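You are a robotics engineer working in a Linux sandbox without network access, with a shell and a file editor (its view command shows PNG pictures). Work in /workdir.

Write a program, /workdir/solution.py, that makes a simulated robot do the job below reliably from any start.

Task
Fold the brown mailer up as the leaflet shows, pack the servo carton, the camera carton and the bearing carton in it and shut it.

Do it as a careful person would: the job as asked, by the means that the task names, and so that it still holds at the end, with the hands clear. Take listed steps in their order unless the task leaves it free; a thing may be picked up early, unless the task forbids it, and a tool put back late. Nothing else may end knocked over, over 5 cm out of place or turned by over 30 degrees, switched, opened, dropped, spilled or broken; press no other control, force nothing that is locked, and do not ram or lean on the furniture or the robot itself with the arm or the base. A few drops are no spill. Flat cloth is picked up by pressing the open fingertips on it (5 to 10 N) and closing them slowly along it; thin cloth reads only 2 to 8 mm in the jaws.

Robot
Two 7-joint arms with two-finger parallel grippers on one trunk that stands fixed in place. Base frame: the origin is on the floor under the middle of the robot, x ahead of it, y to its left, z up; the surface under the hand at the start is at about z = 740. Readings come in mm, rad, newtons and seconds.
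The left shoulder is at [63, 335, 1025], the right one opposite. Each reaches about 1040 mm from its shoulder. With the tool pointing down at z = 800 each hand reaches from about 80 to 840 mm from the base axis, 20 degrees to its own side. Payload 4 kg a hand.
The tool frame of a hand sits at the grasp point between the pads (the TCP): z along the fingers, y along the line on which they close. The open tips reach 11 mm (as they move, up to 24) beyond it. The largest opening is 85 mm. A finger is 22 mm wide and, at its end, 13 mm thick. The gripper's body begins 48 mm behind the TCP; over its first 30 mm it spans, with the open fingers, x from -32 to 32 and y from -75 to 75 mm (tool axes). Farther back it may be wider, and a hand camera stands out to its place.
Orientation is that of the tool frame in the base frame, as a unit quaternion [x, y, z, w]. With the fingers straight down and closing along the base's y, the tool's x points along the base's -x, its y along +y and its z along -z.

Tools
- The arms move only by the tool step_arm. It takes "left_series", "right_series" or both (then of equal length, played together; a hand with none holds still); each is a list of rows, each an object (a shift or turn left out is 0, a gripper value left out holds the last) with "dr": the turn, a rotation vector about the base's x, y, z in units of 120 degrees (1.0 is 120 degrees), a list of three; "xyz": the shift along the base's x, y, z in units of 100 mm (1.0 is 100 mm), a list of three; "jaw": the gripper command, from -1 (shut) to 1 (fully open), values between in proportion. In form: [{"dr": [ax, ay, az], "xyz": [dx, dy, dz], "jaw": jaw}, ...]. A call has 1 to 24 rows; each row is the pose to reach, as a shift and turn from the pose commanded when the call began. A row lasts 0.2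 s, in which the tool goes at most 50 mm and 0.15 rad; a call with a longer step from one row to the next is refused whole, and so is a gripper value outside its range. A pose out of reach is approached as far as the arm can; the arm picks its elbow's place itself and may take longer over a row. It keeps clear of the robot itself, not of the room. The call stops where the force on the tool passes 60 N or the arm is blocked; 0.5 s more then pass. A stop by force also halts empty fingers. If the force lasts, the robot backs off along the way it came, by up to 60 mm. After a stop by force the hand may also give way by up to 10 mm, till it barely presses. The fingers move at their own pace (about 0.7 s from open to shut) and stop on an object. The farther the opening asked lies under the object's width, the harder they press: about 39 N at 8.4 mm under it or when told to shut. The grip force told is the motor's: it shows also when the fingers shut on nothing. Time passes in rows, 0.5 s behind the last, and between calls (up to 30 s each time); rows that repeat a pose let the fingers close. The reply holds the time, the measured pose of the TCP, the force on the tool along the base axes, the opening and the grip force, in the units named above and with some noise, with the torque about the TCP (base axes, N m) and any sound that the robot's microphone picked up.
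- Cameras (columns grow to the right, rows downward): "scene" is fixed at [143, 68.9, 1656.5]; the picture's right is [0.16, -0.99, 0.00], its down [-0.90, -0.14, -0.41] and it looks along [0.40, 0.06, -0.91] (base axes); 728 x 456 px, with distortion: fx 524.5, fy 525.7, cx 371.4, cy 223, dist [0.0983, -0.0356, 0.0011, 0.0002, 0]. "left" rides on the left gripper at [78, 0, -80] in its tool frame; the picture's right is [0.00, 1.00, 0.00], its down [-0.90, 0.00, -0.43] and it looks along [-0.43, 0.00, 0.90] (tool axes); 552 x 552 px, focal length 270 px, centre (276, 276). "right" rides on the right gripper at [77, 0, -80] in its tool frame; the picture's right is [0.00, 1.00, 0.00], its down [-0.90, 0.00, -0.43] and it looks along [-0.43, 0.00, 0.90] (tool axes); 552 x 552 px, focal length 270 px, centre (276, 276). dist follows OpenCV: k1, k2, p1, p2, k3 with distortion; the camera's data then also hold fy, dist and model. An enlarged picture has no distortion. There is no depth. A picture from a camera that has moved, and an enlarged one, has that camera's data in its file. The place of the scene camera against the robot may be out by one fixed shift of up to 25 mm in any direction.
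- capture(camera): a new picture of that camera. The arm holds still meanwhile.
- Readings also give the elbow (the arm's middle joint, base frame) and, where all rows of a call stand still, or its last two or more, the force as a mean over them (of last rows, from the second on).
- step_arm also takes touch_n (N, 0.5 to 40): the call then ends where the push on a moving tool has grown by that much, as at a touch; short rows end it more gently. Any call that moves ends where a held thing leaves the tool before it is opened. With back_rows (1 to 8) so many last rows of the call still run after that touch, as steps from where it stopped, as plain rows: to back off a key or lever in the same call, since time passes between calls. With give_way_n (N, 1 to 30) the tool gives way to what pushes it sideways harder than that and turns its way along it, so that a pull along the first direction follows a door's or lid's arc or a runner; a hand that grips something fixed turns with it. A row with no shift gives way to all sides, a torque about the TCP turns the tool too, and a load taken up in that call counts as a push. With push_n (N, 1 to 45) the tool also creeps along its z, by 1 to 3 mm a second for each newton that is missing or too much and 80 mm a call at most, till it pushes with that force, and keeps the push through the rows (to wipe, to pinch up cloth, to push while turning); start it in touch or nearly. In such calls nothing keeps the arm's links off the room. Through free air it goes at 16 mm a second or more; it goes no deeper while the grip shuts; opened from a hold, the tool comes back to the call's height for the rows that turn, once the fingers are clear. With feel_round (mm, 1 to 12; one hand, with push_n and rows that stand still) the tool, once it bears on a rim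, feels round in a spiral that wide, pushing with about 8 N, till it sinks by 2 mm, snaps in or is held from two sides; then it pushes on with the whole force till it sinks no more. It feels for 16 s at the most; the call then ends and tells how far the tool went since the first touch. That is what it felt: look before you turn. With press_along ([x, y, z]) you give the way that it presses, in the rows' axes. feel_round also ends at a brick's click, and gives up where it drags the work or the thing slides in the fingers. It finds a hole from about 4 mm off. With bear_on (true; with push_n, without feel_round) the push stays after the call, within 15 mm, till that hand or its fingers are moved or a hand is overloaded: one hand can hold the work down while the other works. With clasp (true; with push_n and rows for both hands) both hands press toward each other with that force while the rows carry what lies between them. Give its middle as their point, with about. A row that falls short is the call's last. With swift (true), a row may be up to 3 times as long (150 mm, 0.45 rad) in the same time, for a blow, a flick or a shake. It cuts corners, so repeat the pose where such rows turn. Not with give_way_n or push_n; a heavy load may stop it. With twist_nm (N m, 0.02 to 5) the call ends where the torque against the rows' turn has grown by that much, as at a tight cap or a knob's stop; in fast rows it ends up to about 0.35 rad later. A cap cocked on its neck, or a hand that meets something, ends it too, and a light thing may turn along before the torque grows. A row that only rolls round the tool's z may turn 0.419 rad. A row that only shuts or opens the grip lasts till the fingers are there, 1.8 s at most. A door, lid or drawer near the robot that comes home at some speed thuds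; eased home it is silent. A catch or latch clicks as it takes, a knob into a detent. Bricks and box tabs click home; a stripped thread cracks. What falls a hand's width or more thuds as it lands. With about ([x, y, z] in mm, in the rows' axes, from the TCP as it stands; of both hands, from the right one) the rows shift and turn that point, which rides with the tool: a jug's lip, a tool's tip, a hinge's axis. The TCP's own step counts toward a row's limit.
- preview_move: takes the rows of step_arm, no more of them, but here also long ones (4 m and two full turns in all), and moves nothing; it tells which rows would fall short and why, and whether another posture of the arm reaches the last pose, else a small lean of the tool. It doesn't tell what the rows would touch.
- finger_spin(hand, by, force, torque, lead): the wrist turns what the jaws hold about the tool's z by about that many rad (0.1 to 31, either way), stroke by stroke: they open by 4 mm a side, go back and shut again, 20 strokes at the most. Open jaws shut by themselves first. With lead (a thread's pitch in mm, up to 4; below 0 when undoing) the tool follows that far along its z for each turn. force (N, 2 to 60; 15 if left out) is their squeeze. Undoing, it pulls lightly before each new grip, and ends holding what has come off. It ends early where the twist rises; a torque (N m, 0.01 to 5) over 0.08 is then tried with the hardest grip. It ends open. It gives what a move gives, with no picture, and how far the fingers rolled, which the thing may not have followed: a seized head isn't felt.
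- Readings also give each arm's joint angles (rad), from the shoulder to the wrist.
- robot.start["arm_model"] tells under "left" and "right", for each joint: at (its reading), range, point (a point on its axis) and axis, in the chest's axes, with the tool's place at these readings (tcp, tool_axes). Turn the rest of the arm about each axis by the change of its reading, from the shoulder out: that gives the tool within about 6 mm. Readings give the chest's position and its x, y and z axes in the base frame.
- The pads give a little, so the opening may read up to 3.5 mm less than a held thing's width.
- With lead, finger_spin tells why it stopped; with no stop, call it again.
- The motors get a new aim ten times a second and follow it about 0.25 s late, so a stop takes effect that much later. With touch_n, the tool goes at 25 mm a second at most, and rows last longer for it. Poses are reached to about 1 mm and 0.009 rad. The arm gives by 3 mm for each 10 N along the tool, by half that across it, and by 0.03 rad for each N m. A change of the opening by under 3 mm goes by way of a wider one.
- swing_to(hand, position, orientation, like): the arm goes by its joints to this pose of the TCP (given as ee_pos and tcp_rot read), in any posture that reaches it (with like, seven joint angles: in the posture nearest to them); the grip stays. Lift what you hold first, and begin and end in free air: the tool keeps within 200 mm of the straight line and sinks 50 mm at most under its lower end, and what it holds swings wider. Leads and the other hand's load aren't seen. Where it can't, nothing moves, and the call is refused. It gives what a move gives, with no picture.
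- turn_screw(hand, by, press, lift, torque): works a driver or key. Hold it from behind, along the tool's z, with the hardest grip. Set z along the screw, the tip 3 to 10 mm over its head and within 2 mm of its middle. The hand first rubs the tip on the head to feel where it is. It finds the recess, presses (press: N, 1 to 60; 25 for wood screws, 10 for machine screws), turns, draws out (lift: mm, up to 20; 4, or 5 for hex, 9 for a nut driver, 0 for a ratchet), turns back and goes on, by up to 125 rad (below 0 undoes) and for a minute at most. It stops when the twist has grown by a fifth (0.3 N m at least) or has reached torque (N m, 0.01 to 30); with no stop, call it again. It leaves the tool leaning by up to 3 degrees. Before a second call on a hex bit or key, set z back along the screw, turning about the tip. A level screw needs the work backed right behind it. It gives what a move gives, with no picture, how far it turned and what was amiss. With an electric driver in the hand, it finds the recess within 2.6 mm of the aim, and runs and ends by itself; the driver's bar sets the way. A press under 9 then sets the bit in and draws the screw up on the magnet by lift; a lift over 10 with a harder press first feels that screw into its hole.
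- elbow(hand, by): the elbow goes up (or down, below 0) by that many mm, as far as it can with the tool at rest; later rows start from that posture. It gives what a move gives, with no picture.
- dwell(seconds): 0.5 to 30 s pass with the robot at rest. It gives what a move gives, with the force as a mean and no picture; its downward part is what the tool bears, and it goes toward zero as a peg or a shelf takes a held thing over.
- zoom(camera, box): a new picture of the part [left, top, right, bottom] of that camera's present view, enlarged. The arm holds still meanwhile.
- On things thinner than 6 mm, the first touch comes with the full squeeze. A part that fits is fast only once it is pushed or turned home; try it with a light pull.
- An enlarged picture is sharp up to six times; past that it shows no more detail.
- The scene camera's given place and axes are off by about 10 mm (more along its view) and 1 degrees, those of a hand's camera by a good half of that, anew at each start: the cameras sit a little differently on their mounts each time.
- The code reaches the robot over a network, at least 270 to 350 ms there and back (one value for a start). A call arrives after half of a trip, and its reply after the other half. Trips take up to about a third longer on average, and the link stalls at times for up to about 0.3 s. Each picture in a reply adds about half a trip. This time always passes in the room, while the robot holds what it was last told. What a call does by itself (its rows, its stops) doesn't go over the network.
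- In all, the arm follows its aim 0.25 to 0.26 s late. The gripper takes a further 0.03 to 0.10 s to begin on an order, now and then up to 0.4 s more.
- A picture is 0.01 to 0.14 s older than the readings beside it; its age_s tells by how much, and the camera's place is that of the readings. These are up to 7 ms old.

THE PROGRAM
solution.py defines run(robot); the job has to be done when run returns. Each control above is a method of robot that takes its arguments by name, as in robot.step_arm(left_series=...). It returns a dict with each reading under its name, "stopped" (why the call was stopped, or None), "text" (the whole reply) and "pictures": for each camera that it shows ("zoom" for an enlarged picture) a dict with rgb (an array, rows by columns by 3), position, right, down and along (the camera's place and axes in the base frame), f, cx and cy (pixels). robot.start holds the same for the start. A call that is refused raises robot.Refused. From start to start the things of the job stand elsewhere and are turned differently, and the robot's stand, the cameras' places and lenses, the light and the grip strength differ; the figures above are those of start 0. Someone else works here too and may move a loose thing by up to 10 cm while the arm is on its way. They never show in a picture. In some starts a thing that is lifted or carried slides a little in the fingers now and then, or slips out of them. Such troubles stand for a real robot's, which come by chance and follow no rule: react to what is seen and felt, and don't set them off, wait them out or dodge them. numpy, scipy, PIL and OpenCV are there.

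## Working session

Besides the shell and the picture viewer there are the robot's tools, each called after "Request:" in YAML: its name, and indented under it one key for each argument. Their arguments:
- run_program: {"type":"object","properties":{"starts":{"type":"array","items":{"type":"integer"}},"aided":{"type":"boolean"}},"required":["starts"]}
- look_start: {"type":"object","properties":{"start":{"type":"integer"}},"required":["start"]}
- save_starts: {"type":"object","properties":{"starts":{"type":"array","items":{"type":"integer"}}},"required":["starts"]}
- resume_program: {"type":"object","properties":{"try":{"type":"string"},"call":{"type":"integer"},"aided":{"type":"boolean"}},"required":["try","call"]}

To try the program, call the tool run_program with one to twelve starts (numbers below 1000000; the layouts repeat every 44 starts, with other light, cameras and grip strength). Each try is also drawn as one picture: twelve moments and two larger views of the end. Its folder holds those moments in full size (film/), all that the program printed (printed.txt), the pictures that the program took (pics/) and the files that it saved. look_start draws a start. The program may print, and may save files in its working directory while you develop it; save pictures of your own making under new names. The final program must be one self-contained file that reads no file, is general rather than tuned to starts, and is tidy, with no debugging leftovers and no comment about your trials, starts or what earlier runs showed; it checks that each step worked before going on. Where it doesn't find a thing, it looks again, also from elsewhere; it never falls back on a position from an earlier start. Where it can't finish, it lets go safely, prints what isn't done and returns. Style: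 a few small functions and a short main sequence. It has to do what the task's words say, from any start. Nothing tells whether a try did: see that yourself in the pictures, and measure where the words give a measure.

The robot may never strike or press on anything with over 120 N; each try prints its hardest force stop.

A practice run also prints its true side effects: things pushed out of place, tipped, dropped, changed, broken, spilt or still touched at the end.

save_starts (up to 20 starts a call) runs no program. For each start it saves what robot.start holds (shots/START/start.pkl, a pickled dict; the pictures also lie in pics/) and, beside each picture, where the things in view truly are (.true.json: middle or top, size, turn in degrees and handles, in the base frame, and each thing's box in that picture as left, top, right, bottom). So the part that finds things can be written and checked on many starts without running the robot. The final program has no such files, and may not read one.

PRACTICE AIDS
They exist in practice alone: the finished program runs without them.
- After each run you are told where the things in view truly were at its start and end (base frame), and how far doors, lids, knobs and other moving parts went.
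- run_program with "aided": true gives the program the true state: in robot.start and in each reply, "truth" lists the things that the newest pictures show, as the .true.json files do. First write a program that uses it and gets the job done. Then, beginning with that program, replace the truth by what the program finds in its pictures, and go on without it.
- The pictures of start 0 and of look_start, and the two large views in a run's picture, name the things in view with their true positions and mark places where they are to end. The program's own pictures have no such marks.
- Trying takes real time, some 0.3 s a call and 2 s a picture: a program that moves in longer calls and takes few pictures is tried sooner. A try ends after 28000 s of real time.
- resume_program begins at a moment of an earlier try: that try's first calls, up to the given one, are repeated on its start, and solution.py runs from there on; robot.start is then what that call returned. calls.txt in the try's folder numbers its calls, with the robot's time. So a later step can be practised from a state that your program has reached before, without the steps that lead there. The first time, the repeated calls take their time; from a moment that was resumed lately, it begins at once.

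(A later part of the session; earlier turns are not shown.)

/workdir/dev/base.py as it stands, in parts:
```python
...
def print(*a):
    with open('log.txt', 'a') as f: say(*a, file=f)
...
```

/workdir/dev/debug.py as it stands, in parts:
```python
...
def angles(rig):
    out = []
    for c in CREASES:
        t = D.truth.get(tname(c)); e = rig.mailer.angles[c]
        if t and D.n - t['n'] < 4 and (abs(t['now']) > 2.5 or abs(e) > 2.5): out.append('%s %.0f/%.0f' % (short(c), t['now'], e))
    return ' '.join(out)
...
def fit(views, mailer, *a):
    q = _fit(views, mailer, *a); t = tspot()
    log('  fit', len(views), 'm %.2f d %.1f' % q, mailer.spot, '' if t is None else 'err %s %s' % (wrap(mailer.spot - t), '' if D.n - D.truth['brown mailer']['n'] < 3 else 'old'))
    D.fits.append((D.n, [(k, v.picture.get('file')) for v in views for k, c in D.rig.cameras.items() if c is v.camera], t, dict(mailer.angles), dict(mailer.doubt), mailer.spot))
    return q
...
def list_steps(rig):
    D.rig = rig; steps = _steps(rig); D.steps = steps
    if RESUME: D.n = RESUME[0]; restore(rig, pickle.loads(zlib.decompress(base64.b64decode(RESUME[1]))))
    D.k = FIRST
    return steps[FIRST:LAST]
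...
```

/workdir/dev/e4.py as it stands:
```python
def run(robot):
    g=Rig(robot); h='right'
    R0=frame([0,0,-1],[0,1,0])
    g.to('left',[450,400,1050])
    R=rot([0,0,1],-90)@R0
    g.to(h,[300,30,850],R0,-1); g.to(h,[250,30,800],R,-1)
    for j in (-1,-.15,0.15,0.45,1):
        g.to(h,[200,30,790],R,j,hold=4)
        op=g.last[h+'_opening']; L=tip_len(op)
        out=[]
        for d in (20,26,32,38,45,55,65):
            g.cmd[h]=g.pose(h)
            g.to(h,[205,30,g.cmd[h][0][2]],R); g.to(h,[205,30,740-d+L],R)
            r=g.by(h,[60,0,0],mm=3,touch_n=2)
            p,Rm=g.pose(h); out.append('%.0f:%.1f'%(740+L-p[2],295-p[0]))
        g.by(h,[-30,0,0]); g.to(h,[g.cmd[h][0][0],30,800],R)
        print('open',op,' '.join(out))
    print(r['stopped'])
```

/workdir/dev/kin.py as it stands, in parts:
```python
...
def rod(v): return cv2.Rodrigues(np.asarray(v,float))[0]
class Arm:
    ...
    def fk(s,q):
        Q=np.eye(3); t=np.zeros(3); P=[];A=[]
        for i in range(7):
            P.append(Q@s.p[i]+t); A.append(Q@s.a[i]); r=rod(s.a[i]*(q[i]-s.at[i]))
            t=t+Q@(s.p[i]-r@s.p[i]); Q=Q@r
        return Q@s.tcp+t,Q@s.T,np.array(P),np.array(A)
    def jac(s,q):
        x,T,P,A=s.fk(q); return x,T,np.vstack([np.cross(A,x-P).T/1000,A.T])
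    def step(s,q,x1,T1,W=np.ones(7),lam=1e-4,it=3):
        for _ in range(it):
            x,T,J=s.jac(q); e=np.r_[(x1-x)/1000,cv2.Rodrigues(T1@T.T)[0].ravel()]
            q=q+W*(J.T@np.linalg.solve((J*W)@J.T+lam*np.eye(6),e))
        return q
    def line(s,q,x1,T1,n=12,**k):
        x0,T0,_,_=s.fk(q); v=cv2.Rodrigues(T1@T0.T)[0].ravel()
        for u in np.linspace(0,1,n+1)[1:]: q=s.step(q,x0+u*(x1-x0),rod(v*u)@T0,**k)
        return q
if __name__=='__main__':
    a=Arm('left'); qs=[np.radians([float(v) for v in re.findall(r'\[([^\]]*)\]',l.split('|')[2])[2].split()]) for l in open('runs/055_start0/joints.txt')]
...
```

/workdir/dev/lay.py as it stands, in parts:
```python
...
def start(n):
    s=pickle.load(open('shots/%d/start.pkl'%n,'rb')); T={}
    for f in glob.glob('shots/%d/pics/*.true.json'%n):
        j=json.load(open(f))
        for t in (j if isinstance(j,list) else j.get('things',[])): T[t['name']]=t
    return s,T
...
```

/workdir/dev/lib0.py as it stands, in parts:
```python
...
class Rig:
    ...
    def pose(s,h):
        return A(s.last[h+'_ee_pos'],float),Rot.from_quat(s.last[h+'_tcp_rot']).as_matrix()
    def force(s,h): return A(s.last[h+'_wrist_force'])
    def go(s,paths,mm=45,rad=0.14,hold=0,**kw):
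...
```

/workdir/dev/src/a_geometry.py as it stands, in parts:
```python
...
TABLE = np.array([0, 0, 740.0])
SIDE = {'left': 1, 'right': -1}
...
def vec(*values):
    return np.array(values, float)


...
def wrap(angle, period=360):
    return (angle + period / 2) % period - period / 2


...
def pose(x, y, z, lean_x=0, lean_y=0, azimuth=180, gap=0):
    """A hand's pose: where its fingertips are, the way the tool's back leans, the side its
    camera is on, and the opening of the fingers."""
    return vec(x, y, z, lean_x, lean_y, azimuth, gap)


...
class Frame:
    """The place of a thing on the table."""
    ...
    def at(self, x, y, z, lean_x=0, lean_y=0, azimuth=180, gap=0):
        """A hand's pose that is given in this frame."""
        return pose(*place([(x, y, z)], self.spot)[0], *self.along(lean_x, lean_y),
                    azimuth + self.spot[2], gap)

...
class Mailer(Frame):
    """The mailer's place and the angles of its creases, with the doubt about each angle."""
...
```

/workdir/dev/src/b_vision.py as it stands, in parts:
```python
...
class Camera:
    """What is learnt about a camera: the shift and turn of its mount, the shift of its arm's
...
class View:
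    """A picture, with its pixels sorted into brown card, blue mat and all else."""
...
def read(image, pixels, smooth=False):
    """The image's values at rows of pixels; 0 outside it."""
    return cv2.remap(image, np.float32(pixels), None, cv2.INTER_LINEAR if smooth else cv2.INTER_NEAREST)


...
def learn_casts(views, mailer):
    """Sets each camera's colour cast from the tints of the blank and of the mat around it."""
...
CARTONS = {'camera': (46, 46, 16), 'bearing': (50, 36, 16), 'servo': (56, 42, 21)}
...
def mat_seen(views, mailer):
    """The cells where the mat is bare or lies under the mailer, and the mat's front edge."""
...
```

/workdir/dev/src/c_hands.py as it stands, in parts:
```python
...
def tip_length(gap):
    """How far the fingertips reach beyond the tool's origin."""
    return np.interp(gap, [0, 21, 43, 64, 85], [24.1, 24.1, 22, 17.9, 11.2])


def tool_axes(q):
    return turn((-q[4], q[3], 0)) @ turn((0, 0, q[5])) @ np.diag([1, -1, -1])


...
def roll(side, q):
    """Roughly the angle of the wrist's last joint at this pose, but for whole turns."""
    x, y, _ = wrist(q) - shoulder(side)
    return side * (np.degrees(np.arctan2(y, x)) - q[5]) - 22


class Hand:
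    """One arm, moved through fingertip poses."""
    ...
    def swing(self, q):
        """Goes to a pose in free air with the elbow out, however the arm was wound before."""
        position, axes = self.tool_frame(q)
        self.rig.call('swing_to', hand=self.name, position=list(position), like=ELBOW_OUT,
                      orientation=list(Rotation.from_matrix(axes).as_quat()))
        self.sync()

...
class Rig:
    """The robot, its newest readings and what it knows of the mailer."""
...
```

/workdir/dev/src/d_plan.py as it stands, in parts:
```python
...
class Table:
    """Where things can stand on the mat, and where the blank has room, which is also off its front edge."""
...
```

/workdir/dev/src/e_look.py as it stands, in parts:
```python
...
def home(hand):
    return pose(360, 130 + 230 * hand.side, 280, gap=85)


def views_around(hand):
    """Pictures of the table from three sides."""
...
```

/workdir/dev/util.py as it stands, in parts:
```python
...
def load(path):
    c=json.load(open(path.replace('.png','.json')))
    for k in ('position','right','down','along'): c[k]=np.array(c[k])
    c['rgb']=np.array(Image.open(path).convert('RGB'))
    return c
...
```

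```bash
cd /workdir; cat dev/v8.py; W=230 dev/lg 054 'FAILED|STOP'; python3 - <<'E'
import pickle,json
s=pickle.load(open('/workdir/shots/0/start.pkl','rb')); print(s['arm_model']['right']['point'],s['arm_model']['right']['axis'][0])
E
```

```text
from v1 import *
exec(''.join(open(f).read() for f in sorted(glob.glob('dev/src/[cd]_*.py'))))
from v4 import show_plan
ims=[]
for n in range(44):
    s,T=start(n); M=T['brown mailer']; cams={k:Camera() for k in s['pictures']}
    views=[View(p,cams[k]) for k,p in s['pictures'].items()]
    m=Mailer(*M['centre'][:2],wrap(M['yaw']+90)); fit(views,m,list(cams.values()),(24,20,14,14,8,8,4,3,3)); learn_casts(views,m)
    mat,front=mat_seen(views,m); table=Table(mat,front)
    cart={nm:Frame(*T[nm+' carton']['centre'][:2],T[nm+' carton']['yaw']) for nm in CARTONS}
    ways=[way_between(table,m.spot,table.back_place),way_between(table,table.back_place,table.sides_place)]
    moves=parking(table,cart,np.vstack(ways))
    class H:
        def __init__(s,n): s.name=n; s.side=SIDE[n]
    class R: pass
    r=R(); r.mailer=m; r.table=table; r.hands=H('left'),H('right'); h,y=roles_for_front(r)
    print(n,m.spot.round(),table.back_place,table.sides_place,h.name,y,len(moves))
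    im=show_plan(table,cart,m,ways,moves,1); cv2.putText(im,str(n),(2,12),0,.45,(255,255,0)); ims.append(im)
ims+=[ims[0]*0]*4
Image.fromarray(np.vstack([np.hstack(ims[k:k+8]) for k in range(0,48,8)])).save('dev/s.png')
== 054_start0
#122 FAILED the tuck crease stands at 17 degrees [290   7  28] F[ 0 -1  0] [ 5 -9  1] F[-6 -5 23] [-13.  72. -56.  51.  54.  78. 136.] [ 43.  65. -27.  58.  28.  63. 127.]
#136 STOP stopped in row 4 (right hand): the force on the tool passed its limit at 60 N (the readings are from [-25 182 266] F[0 0 0] [ 4 -9  3] F[-2 -3 11]
#339 FAILED the left hand falls short of its aim [-11  69 133] F[0 1 0] [ -20 -218  138] F[0 1 0] [ -32.   96. -131.  107.  -99. -117.  175.] [ -0.  47. -55.  84.  33.  61. 131.]
#352 FAILED the mailer is not seen [ -4  14 129] F[1 0 1] [ -18 -220  139] F[0 0 0] [-38.  52. -77. 104.  46.  58. 121.] [  1.  46. -52.  84.  31.  61. 132.]
#365 FAILED the mailer is not seen [ -2  17 133] F[0 0 0] [ -17 -221  139] F[0 0 0] [-39.  52. -77. 103.  46.  58. 123.] [  1.  47. -52.  84.  31.  61. 132.]
== 054_start4
#73 FAILED the right hand falls short of its aim [31 20  1] F[-3  2 24] [-105  -50  107] F[ 0 -1  0] [  8.  36. -13. 128.  26.  18. -13.] [ 52.  56. -50.  68.  41.  73.  53.]
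#88 FAILED the right hand falls short of its aim [31 20  1] F[-4  2 23] [-107  -48  102] F[ 0 -1  0] [  4.  37. -19. 128.  35.  20. -22.] [ 57.  52. -36.  67.  30.  69.  59.]
#103 FAILED the right hand falls short of its aim [30 20  1] F[-2  2 24] [-108  -47  103] F[0 0 0] [  4.  37. -19. 128.  35.  20. -22.] [ 57.  52. -36.  67.  30.  70.  59.]
#118 FAILED the right hand falls short of its aim [30 20  1] F[-3  1 24] [-107  -48  103] F[ 0 -1  0] [  4.  37. -18. 128.  35.  19. -22.] [ 57.  52. -36.  67.  30.  70.  59.]
== 054_start11
#301 FAILED the left hand falls short of its aim [-19 183 139] F[ 1  1 -1] [  0 -15   2] F[ 0 -2 23] [ -40.   91. -129.  117. -109. -117.  175.] [ 17.  64. -49.  79.  43.  46. 122.]
#339 FAILED the left hand falls short of its aim [-19 181 141] F[0 0 1] [  0 -16   2] F[ 0 -3 23] [ -40.   90. -129.  116. -109. -117.  176.] [ 19.  63. -46.  79.  39.  45. 123.]
#377 FAILED the left hand falls short of its aim [-19 182 139] F[0 0 0] [  2 -16   2] F[ 0 -4 23] [ -41.   91. -128.  115. -108. -117.  175.] [ 19.  63. -45.  78.  39.  45. 122.]
#426 FAILED the left hand falls short of its aim [-18 180 140] F[ 0  0 -1] [  1 -15   2] F[ 0 -4 23] [ -40.   90. -128.  114. -107. -117.  176.] [ 19.  62. -45.  78.  39.  45. 121.]
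== 054_start23
#86 FAILED the front crease stands at 66 degrees [  1 178   2] F[-2  0 23] [-89 -43 105] F[ 0  0 -1] [ 21.  38.  11. 120. -16.  24. -94.] [ 24.  36. -36.  99.  26.  53. 115.]
#112 FAILED the front crease stands at 63 degrees [  1 179   2] F[-4  2 23] [-84 -44 105] F[-1  0  0] [  13.   38.   -1.  120.    1.   23. -112.] [ 18.  40. -47.  98.  34.  57. 110.]
#138 FAILED the front crease stands at 63 degrees [  3 179   1] F[-3  1 24] [-83 -45 105] F[0 1 0] [  12.   38.   -2.  119.    2.   23. -112.] [ 18.  40. -47.  98.  35.  57. 109.]
#164 FAILED the front crease stands at 64 degrees [  2 178   2] F[-2  2 24] [-82 -46 104] F[1 1 0] [  12.   38.   -1.  120.    2.   23. -112.] [ 18.  41. -47.  98.  34.  57. 110.]
== 054_start29
#57 FAILED the front crease stands at 61 degrees [-86  44 107] F[0 0 0] [  -2 -133    1] F[-2 -2 23] [  13.   37.    6.   88.   -4.   55. -108.] [ 35.  59. -37.  77.  39.  56. 111.]
#83 FAILED the front crease stands at 61 degrees [-86  44 106] F[0 1 1] [  -3 -136    0] F[-2 -2 22] [   9.   37.   -1.   88.    1.   55. -111.] [ 33.  61. -40.  77.  42.  57. 109.]
#109 FAILED the front crease stands at 62 degrees [-82  44 104] F[0 0 0] [  -2 -134    0] F[-3 -4 24] [   9.   37.   -2.   88.    1.   55. -112.] [ 34.  61. -40.  77.  43.  57. 109.]
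#135 FAILED the front crease stands at 62 degrees [-82  47 106] F[0 0 0] [  -1 -132    0] F[-4 -3 23] [   9.   38.   -2.   87.    1.   55. -111.] [ 33.  61. -40.  77.  43.  58. 109.]
== 054_start43
#79 STOP stopped in row 4 (left hand): the force on the tool passed its limit at 60 N (the readings are from  [34 20  2] F[ 0  1 27] [-119  -29   -2] F[-10  -4   2]
#88 FAILED the front crease stands at 1 degrees [ 3 19  2] F[3 1 5] [-169  -26   32] F[0 1 1] [  9.  41.  -9. 111.  14.  28. -41.] [ 39.  52. -39.  87.  38.  55. 103.]
#108 STOP stopped in row 6 (left hand): the force on the tool passed its limit at 60 N (the readings are from  [32 19  2] F[-5 -3 48] [-121  -29   -1] F[-5 -3  0]
#118 FAILED the front crease stands at 0 degrees [ 5 17  2] F[3 0 5] [-169  -23   33] F[ 0  0 -1] [  3.  44. -15. 106.  21.  32. -46.] [ 46.  50. -23.  82.  22.  52. 119.]
#301 FAILED the back crease stands at 77 degrees [-1 15  2] F[-3  2 24] [ -18 -221  137] F[-1  0  0] [-36.  69. -73. 111.  72.  53. 105.] [ -1.  48. -56.  84.  34.  63. 131.]
#327 FAILED the back crease stands at 77 degrees [-2 14  2] F[-3  3 24] [ -20 -220  142] F[0 0 0] [-32.  60. -61. 111.  61.  41. 112.] [ -2.  48. -58.  84.  35.  63. 130.]
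16:00
[[60.0, -330.0, -128.4], [59.8, -335.4, 0.0], [129.1, -344.0, 198.6], [194.8, -341.2, 398.5], [353.8, -209.7, 368.0], [436.4, -145.4, 351.8], [436.3, -145.2, 184.4]] [0.0, 0.0, 1.0]
```

```bash
cd /workdir; cat dev/v1.py | head -30; cat > dev/sim.py <<'E'
"""Kinematic dry run of the program on all layouts: joint margins and arm-to-arm distance per step."""
import sys,glob,os,pickle,json,multiprocessing as mp
os.environ['OMP_NUM_THREADS']='1'; os.environ['OPENBLAS_NUM_THREADS']='1'
sys.path.insert(0,'/workdir/dev'); os.chdir('/workdir')
import kin
exec(''.join(open(f).read() for f in sorted(glob.glob('dev/src/*.py'))))
cv2.setNumThreads(1)
ARMS={n:kin.Arm(n) for n in SIDE}
def spheres(name,q):
    x,T,P,A=ARMS[name].fk(q); z=T[:,2]; out=[]
    for a,b,r,n in ((P[1],P[3],65,8),(P[3],P[5],58,7),(P[5],x-z*167,50,4),(x-z*167,x-z*75,42,3)):
        out+=[np.r_[a+(b-a)*u,r] for u in np.linspace(0,1,n)]
    out+=[np.r_[x+T@v,r] for v,r in (((75,0,-90),25),((0,0,-25),20),((0,0,10),13))]
    return np.array(out)
def apart(ql,qr):
    a,b=spheres('left',ql),spheres('right',qr); d=np.linalg.norm(a[:,None,:3]-b[None,:,:3],axis=2)-a[:,None,3]-b[None,:,3]
    return d[:22,:22].min(),d.min()
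def posture(arm,x,T,like):
    best=None
    for d7 in (0,2,-2,4,-4):
        q=np.array(like,float); q[6]=np.clip(q[6]+d7,-3,3); q=arm.line(q,x,T,n=8); q=(q+np.pi)%(2*np.pi)-np.pi
        for _ in range(25):
            J=arm.jac(q)[2]; N=np.eye(7)-np.linalg.pinv(J)@J; q=arm.step(q+.5*N@(like-q),x,T,it=2)
        c=np.linalg.norm(q-like)+10*(abs(q)>arm.rng[:,1]).any()+np.linalg.norm(arm.fk(q)[0]-x)
        if best is None or c<best[0]: best=c,q
    return best[1]
class Fake:
    class Refused(Exception): pass
    def __init__(s,start):
        s.q={n:np.array(start[n+'_joint angles']) for n in SIDE}; s.gap={n:85 for n in SIDE}; s.rec={}; s.key='start'; s.t=0; s.trace=[]
        s.start=dict(start)|s.reply()
    def reply(s):
        r={'stopped':None,'text':'click','clock':s.t}
        for n in SIDE:
            x,T,P,_=ARMS[n].fk(s.q[n]); r|={n+'_ee_pos':list(x),n+'_tcp_rot':list(Rotation.from_matrix(T).as_quat()),n+'_wrist_force':[0,0,0],n+'_opening':s.gap[n]+(10 if getattr(s,'rig',None) and getattr(s.rig,n).taken_at is not None else 0),n+'_joint angles':list(s.q[n]),n+'_elbow':list(P[3])}
        return r
    def note(s,n,short):
        q=np.degrees(s.q[n]); m=np.minimum(q-np.degrees(ARMS[n].rng[:,0]),np.degrees(ARMS[n].rng[:,1])-q); P=ARMS[n].fk(s.q[n])[2]
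        vals={'j%d'%(i+1):m[i] for i in range(7)}|{'sing':q[5],'elbow':P[3][2]-740,'short':-short}
        vals['arms'],vals['hands']=apart(s.q['left'],s.q['right'])
        r=s.rec.setdefault(s.key,{})
        for k,v in vals.items():
            k=k if k in('arms','hands') else n[0].upper()+k; r[k]=min(r.get(k,1e9),v)
        s.trace.append((s.key,n,q.round().astype(int),round(vals['arms'])))
    def step_arm(s,left_series=None,right_series=None,**o):
        for n,series in (('left',left_series),('right',right_series)):
            if not series: continue
            arm=ARMS[n]; x0,T0,_,_=arm.fk(s.q[n])
            for row in series:
                x=x0+100*np.array(row.get('xyz',(0,0,0))); T=kin.rod(np.radians(120)*np.array(row.get('dr',(0,0,0))))@T0; q=s.q[n]
                for sub in (1,):
                    q=arm.line(q,x,T,n=2,it=2)
                    over=np.maximum(q-(arm.rng[:,1]-.35),0)+np.minimum(q-(arm.rng[:,0]+.35),0); over[3]=0
                    if over.any():
                        J=arm.jac(q)[2]; q=arm.step(q-.5*(np.eye(7)-np.linalg.pinv(J)@J)@over,x,T,it=2)
                s.q[n]=q; s.note(n,np.linalg.norm(arm.fk(q)[0]-x)); s.t+=.2
                if 'jaw' in row: s.gap[n]=(row['jaw']+1)*42.5
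        s.t+=.9; return s.reply()
    def swing_to(s,hand,position,orientation,like=None):
        q=posture(ARMS[hand],np.array(position),Rotation.from_quat(orientation).as_matrix(),np.array(like)); q0=s.q[hand]
        dev=max(np.linalg.norm(ARMS[hand].fk(q0+u*(q-q0))[0]-(ARMS[hand].fk(q0)[0]*(1-u)+u*np.array(position))) for u in np.linspace(0,1,7))
        r=s.rec.setdefault(s.key,{}); r['swing']=min(r.get('swing',0),-dev)
        s.q[hand]=q; s.note(hand,0); s.t+=3; return s.reply()
    def dwell(s,seconds): s.t+=seconds; return s.reply()
def layouts():
    if not os.path.exists('dev/layouts.pk'):
        from v1 import start
        out=[]
        for n in range(44):
            s,T=start(n); M=T['brown mailer']; cams={k:Camera() for k in s['pictures']}
            views=[View(p,cams[k]) for k,p in s['pictures'].items()]
            m=Mailer(*M['centre'][:2],wrap(M['yaw']+90)); fit(views,m,list(cams.values()),(24,20,14,14,8,8,4,3,3)); learn_casts(views,m)
            out.append(dict(start={k:v for k,v in s.items() if k!='pictures'},spot=m.spot,mat=mat_seen(views,m),cart={nm:(*T[nm+' carton']['centre'][:2],T[nm+' carton']['yaw']) for nm in CARTONS}))
        pickle.dump(out,open('dev/layouts.pk','wb'))
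    return pickle.load(open('dev/layouts.pk','rb'))
Rig.view=lambda s,c:None
def look(rig,views,*a): pass
def confirm(hand,crease,usual,*a,**k): hand.rig.mailer.angles[crease]=usual
def seek_carton(*a): pass
def find_carton(*a): return Frame(0,0,0)
def survey(rig):
    for hand in rig.hands: hand.swing(home(hand))
    for hand in rig.hands: views_around(hand)
    rig.mailer=Mailer(*rig.L['spot']); rig.table=Table(*rig.L['mat']); rig.cartons={k:Frame(*v) for k,v in rig.L['cart'].items()}
Hand.is_free=lambda s:True
if os.path.exists('dev/sim_patch.py'): exec(open('dev/sim_patch.py').read())
def dry(n,first=0,last=99):
    L=LAY[n]; robot=Fake(L['start']); rig=Rig(robot); rig.L=L; robot.rig=rig
    for k,(step,*args) in enumerate(list_steps(rig)[:last]):
        robot.key='%d %s'%(k,step.__name__[:11])
        if 0<k<first:
            if k==6: rig.mailer.spot=rig.table.sides_place
            continue
        try: step(*args)
        except Failed as e: robot.rec.setdefault(robot.key,{})['FAIL']=-1; robot.why=str(e)
    return robot.rec,robot.t,rig.table.sides_place,robot.trace
LIM={'j1':15,'j2':15,'j3':15,'j4':4,'j5':15,'j6':12,'j7':15,'sing':12,'elbow':280,'short':-2,'arms':30,'hands':5,'swing':-60,'FAIL':0}
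LAY=layouts()
if __name__=='__main__':
    a=(sys.argv[1] if len(sys.argv)>1 else '0:99').split(':'); ns=[int(v) for v in sys.argv[2:]] or range(44)
    with mp.Pool() as p: res=p.starmap(dry,[(n,int(a[0]),int(a[1])) for n in ns])
    pickle.dump(dict(zip(ns,res)),open('dev/sim.pk','wb'))
    for key in res[0][0]:
        if key.startswith('0 ') and int(a[0]): continue
        out=[]
        for k in sorted({k for r in res for k in r[0].get(key,{})}):
            bad=sorted((round(r[0][key][k]),n) for n,r in zip(ns,res) if r[0].get(key,{}).get(k,1e9)<LIM[k.lstrip('LR') if k!='FAIL' else k])
            if bad: out.append('%s(%d) %s'%(k,len(bad),' '.join('%d@%d'%b for b in bad[:3])))
        print(key,'|',' | '.join(out))
    print('time',np.mean([r[1] for r in res]).round())
E
nproc; time python3 dev/sim.py 0:99; python3 - <<'E'
import sys; sys.path.insert(0,'/workdir/dev')
from sim import *
for l,r in (([8,36,-13,128,26,18,-13],[52,56,-50,68,41,73,53]),([4,37,-19,128,35,20,-22],[57,52,-36,67,30,69,59]),([9,41,-9,111,14,28,-41],[39,52,-39,87,38,55,103]),([21,38,11,120,-16,24,-94],[24,36,-36,99,26,53,115])): print(apart(np.radians(l),np.radians(r)))
E
```

```text
import sys,time,pickle,glob,os
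sys.path.insert(0,'dev'); from lay import start
exec(''.join(open(f).read() for f in sorted(glob.glob('dev/src/[ab]_*.py'))))
from PIL import Image
np.set_printoptions(precision=2,suppress=True,linewidth=200)
def draw(v,m,reach=4):
    im=np.array(v.picture['rgb']).copy(); k=v.kind
    im[k==0]=im[k==0]//3
    f,way,seen,noise,n=match_edges(v,m,reach); px=v.project(place(m.rim(),m.spot))
    for p in px[::1]:
        if abs(p).max()<2000: cv2.circle(im,(int(round(p[0])),int(round(p[1]))),0,(255,255,255),-1)
    for p in px[f]: cv2.circle(im,(int(round(p[0])),int(round(p[1]))),1,(0,255,0),-1)
    return im
if __name__=='__main__':
  ims=[]
  for d in sorted(glob.glob('runs/051*')):
    n=int(d.split('start')[1]); T=start(n)[1]['brown mailer']
    cams={k:Camera() for k in ('left','right','scene')}; t=time.time()
    views=[View(p,cams[k]) for k,p in pickle.load(open(d+'/survey.pkl','rb'))]
    m=Mailer(0,0,0); m.spot=search(views[:6:2],m,grid(np.arange(240,640,12),np.arange(-60,380,12),np.arange(-180,180,6))); c=m.spot.copy(); t1=time.time()
    q=fit(views,m,list(cams.values()))
    print(n,'true',T['centre'][:2],wrap(T['yaw']+90),'coarse',c,'fit',m.spot,np.array(q),'%.1f %.1f s'%(t1-t,time.time()-t1))
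    print('   ',*[c.error for c in cams.values()])
    print('    single',*[(lambda mm:(fit([v],mm),mm.spot-m.spot)[1].round(1))(Mailer(*m.spot+(3,-3,1))) for v in views])
    if n in (6,23): ims+= [cv2.resize(draw(v,m),(400,400),interpolation=cv2.INTER_AREA) for v in (views[0],views[2],views[3],views[5])]
  Image.fromarray(np.vstack([np.hstack(ims[:4]),np.hstack(ims[4:])])).save('dev/s.png')
2
0 survey | Lj7(44) -10@0 -10@1 -10@2 | swing(13) -204@2 -201@10 -105@32
1 make_room | Rj7(11) -2@38 2@33 4@35 | Rsing(5) 4@1 6@12 7@8
2 raise_front | Lj4(6) 1@10 1@25 1@33 | Lj6(2) 10@20 11@33 | Lj7(44) -11@0 -11@4 -11@5 | Lsing(9) 4@10 5@25 5@33 | Rj6(2) 9@5 10@14 | Rj7(2) 9@24 15@35 | Rshort(1) -20@14 | arms(44) -57@4 -38@9 -33@5 | hands(32) -57@4 -38@9 -33@5
3 make_room | 
4 move_to | Lj7(38) -11@0 -11@4 -11@5 | arms(2) -26@14 -10@5 | hands(2) -26@14 -10@5
5 raise_back | Lj1(6) -26@20 -26@25 -24@1 | Lj4(12) 2@43 3@0 3@15 | Lj6(6) 6@1 6@20 7@25 | Lj7(38) -21@10 -20@15 -17@28
6 move_to | Lj6(6) 9@1 10@20 10@25 | Lj7(38) -11@0 -11@3 -11@4
7 fold_ear | Lelbow(2) 167@25 175@1 | Lj7(38) -42@26 -40@28 -36@4
8 fold_ear | Lelbow(2) 239@25 243@1 | Lsing(1) 4@1
9 fold_ear | Lj7(14) 6@8 6@37 7@10 | Rj7(21) -2@11 0@31 1@13
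10 fold_ear | Rsing(12) 10@8 11@12 11@20
11 square_wall | Rj7(23) 13@2 13@3 13@11 | Rsing(13) 7@20 8@8 10@0
12 raise_side | 
13 raise_side | Lj7(18) 0@8 0@9 0@15
14 lock_side | Lelbow(32) 165@7 165@24 165@25 | Lj1(6) -51@1 -40@20 -40@25 | Lj3(33) -30@1 -25@25 -23@7 | Lj4(12) 2@7 2@20 2@24 | Lj6(32) -39@25 -39@26 -38@2 | Lj7(44) -86@8 -82@20 -79@2 | Lshort(27) -16@2 -16@8 -16@9 | Lsing(44) -156@25 -156@26 -155@2
15 lock_side | Lelbow(44) 30@3 30@4 30@11 | Lj1(5) -33@20 -32@25 -30@7 | Lj2(28) -1@2 -1@3 -1@4 | Lj3(27) -24@2 -24@3 -24@4 | Lj5(28) 0@7 0@20 0@24 | Lj6(44) -82@20 -81@2 -81@3 | Lj7(44) -102@0 -102@5 -102@6 | Lsing(44) -199@20 -198@2 -198@3
16 pack | Lelbow(44) 66@3 66@4 66@11 | Lj1(4) -32@20 -31@25 -29@7 | Lj2(28) 5@2 5@3 5@4 | Lj3(24) -22@2 -22@3 -22@4 | Lj5(28) -4@7 -4@20 -4@24 | Lj6(44) -77@2 -77@7 -77@9 | Lj7(44) -110@0 -110@5 -110@6 | Lsing(44) -194@2 -194@7 -194@9 | Rsing(1) 11@11
17 pack | 
18 pack | 
19 fold_tuck | Lelbow(44) 202@7 202@20 202@24 | Lj1(6) -6@20 -2@7 -2@24 | Lj3(38) -14@2 -14@3 -14@4 | Lj5(28) -3@7 -3@20 -3@24 | Lj6(44) -53@20 -52@2 -52@7 | Lj7(44) -106@0 -106@5 -106@6 | Lsing(44) -170@20 -169@2 -169@7
20 fold_wing | Lelbow(44) 11@16 11@26 11@35 | Lj1(1) 15@25 | Lj2(44) -5@1 -5@3 -5@4 | Lj3(27) 3@26 4@3 4@4 | Lj6(44) -42@25 -41@3 -41@4 | Lj7(44) -109@0 -109@5 -109@6 | Lsing(44) -159@25 -158@3 -158@4
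21 fold_wing | Lelbow(44) 156@20 157@7 157@8 | Lj1(5) 6@20 7@25 8@7 | Lj3(27) -5@2 -5@3 -5@4 | Lj6(44) -50@7 -50@20 -50@24 | Lj7(44) -109@33 -108@0 -108@5 | Lsing(44) -167@7 -167@20 -167@24
22 shut | Lelbow(32) 164@7 164@24 164@25 | Lj3(27) 4@26 6@3 6@4 | Lj6(32) -40@25 -40@26 -39@3 | Lj7(32) -85@8 -81@20 -78@2 | Lsing(44) -157@25 -157@26 -156@3 | Rsing(28) 4@1 5@16 5@35
23 go_home | Lelbow(32) 197@7 197@20 197@24 | Lj1(6) 0@7 0@20 0@24 | Lj3(38) -8@2 -8@3 -8@4 | Lj5(44) -7@25 -6@7 -6@20 | Lj6(44) -49@8 -49@20 -48@2 | Lj7(44) -73@8 -65@20 -63@2 | Lsing(44) -166@8 -166@20 -165@2
24 go_home | 
time 1001.0
(np.float64(-29.803540491598625), np.float64(-29.803540491598625))
(np.float64(-25.239128308167437), np.float64(-25.239128308167437))
(np.float64(45.867465493952864), np.float64(45.867465493952864))
(np.float64(123.8878595254748), np.float64(123.8878595254748))
real	6m7.822s
user	10m51.314s
sys	0m0.524s
```

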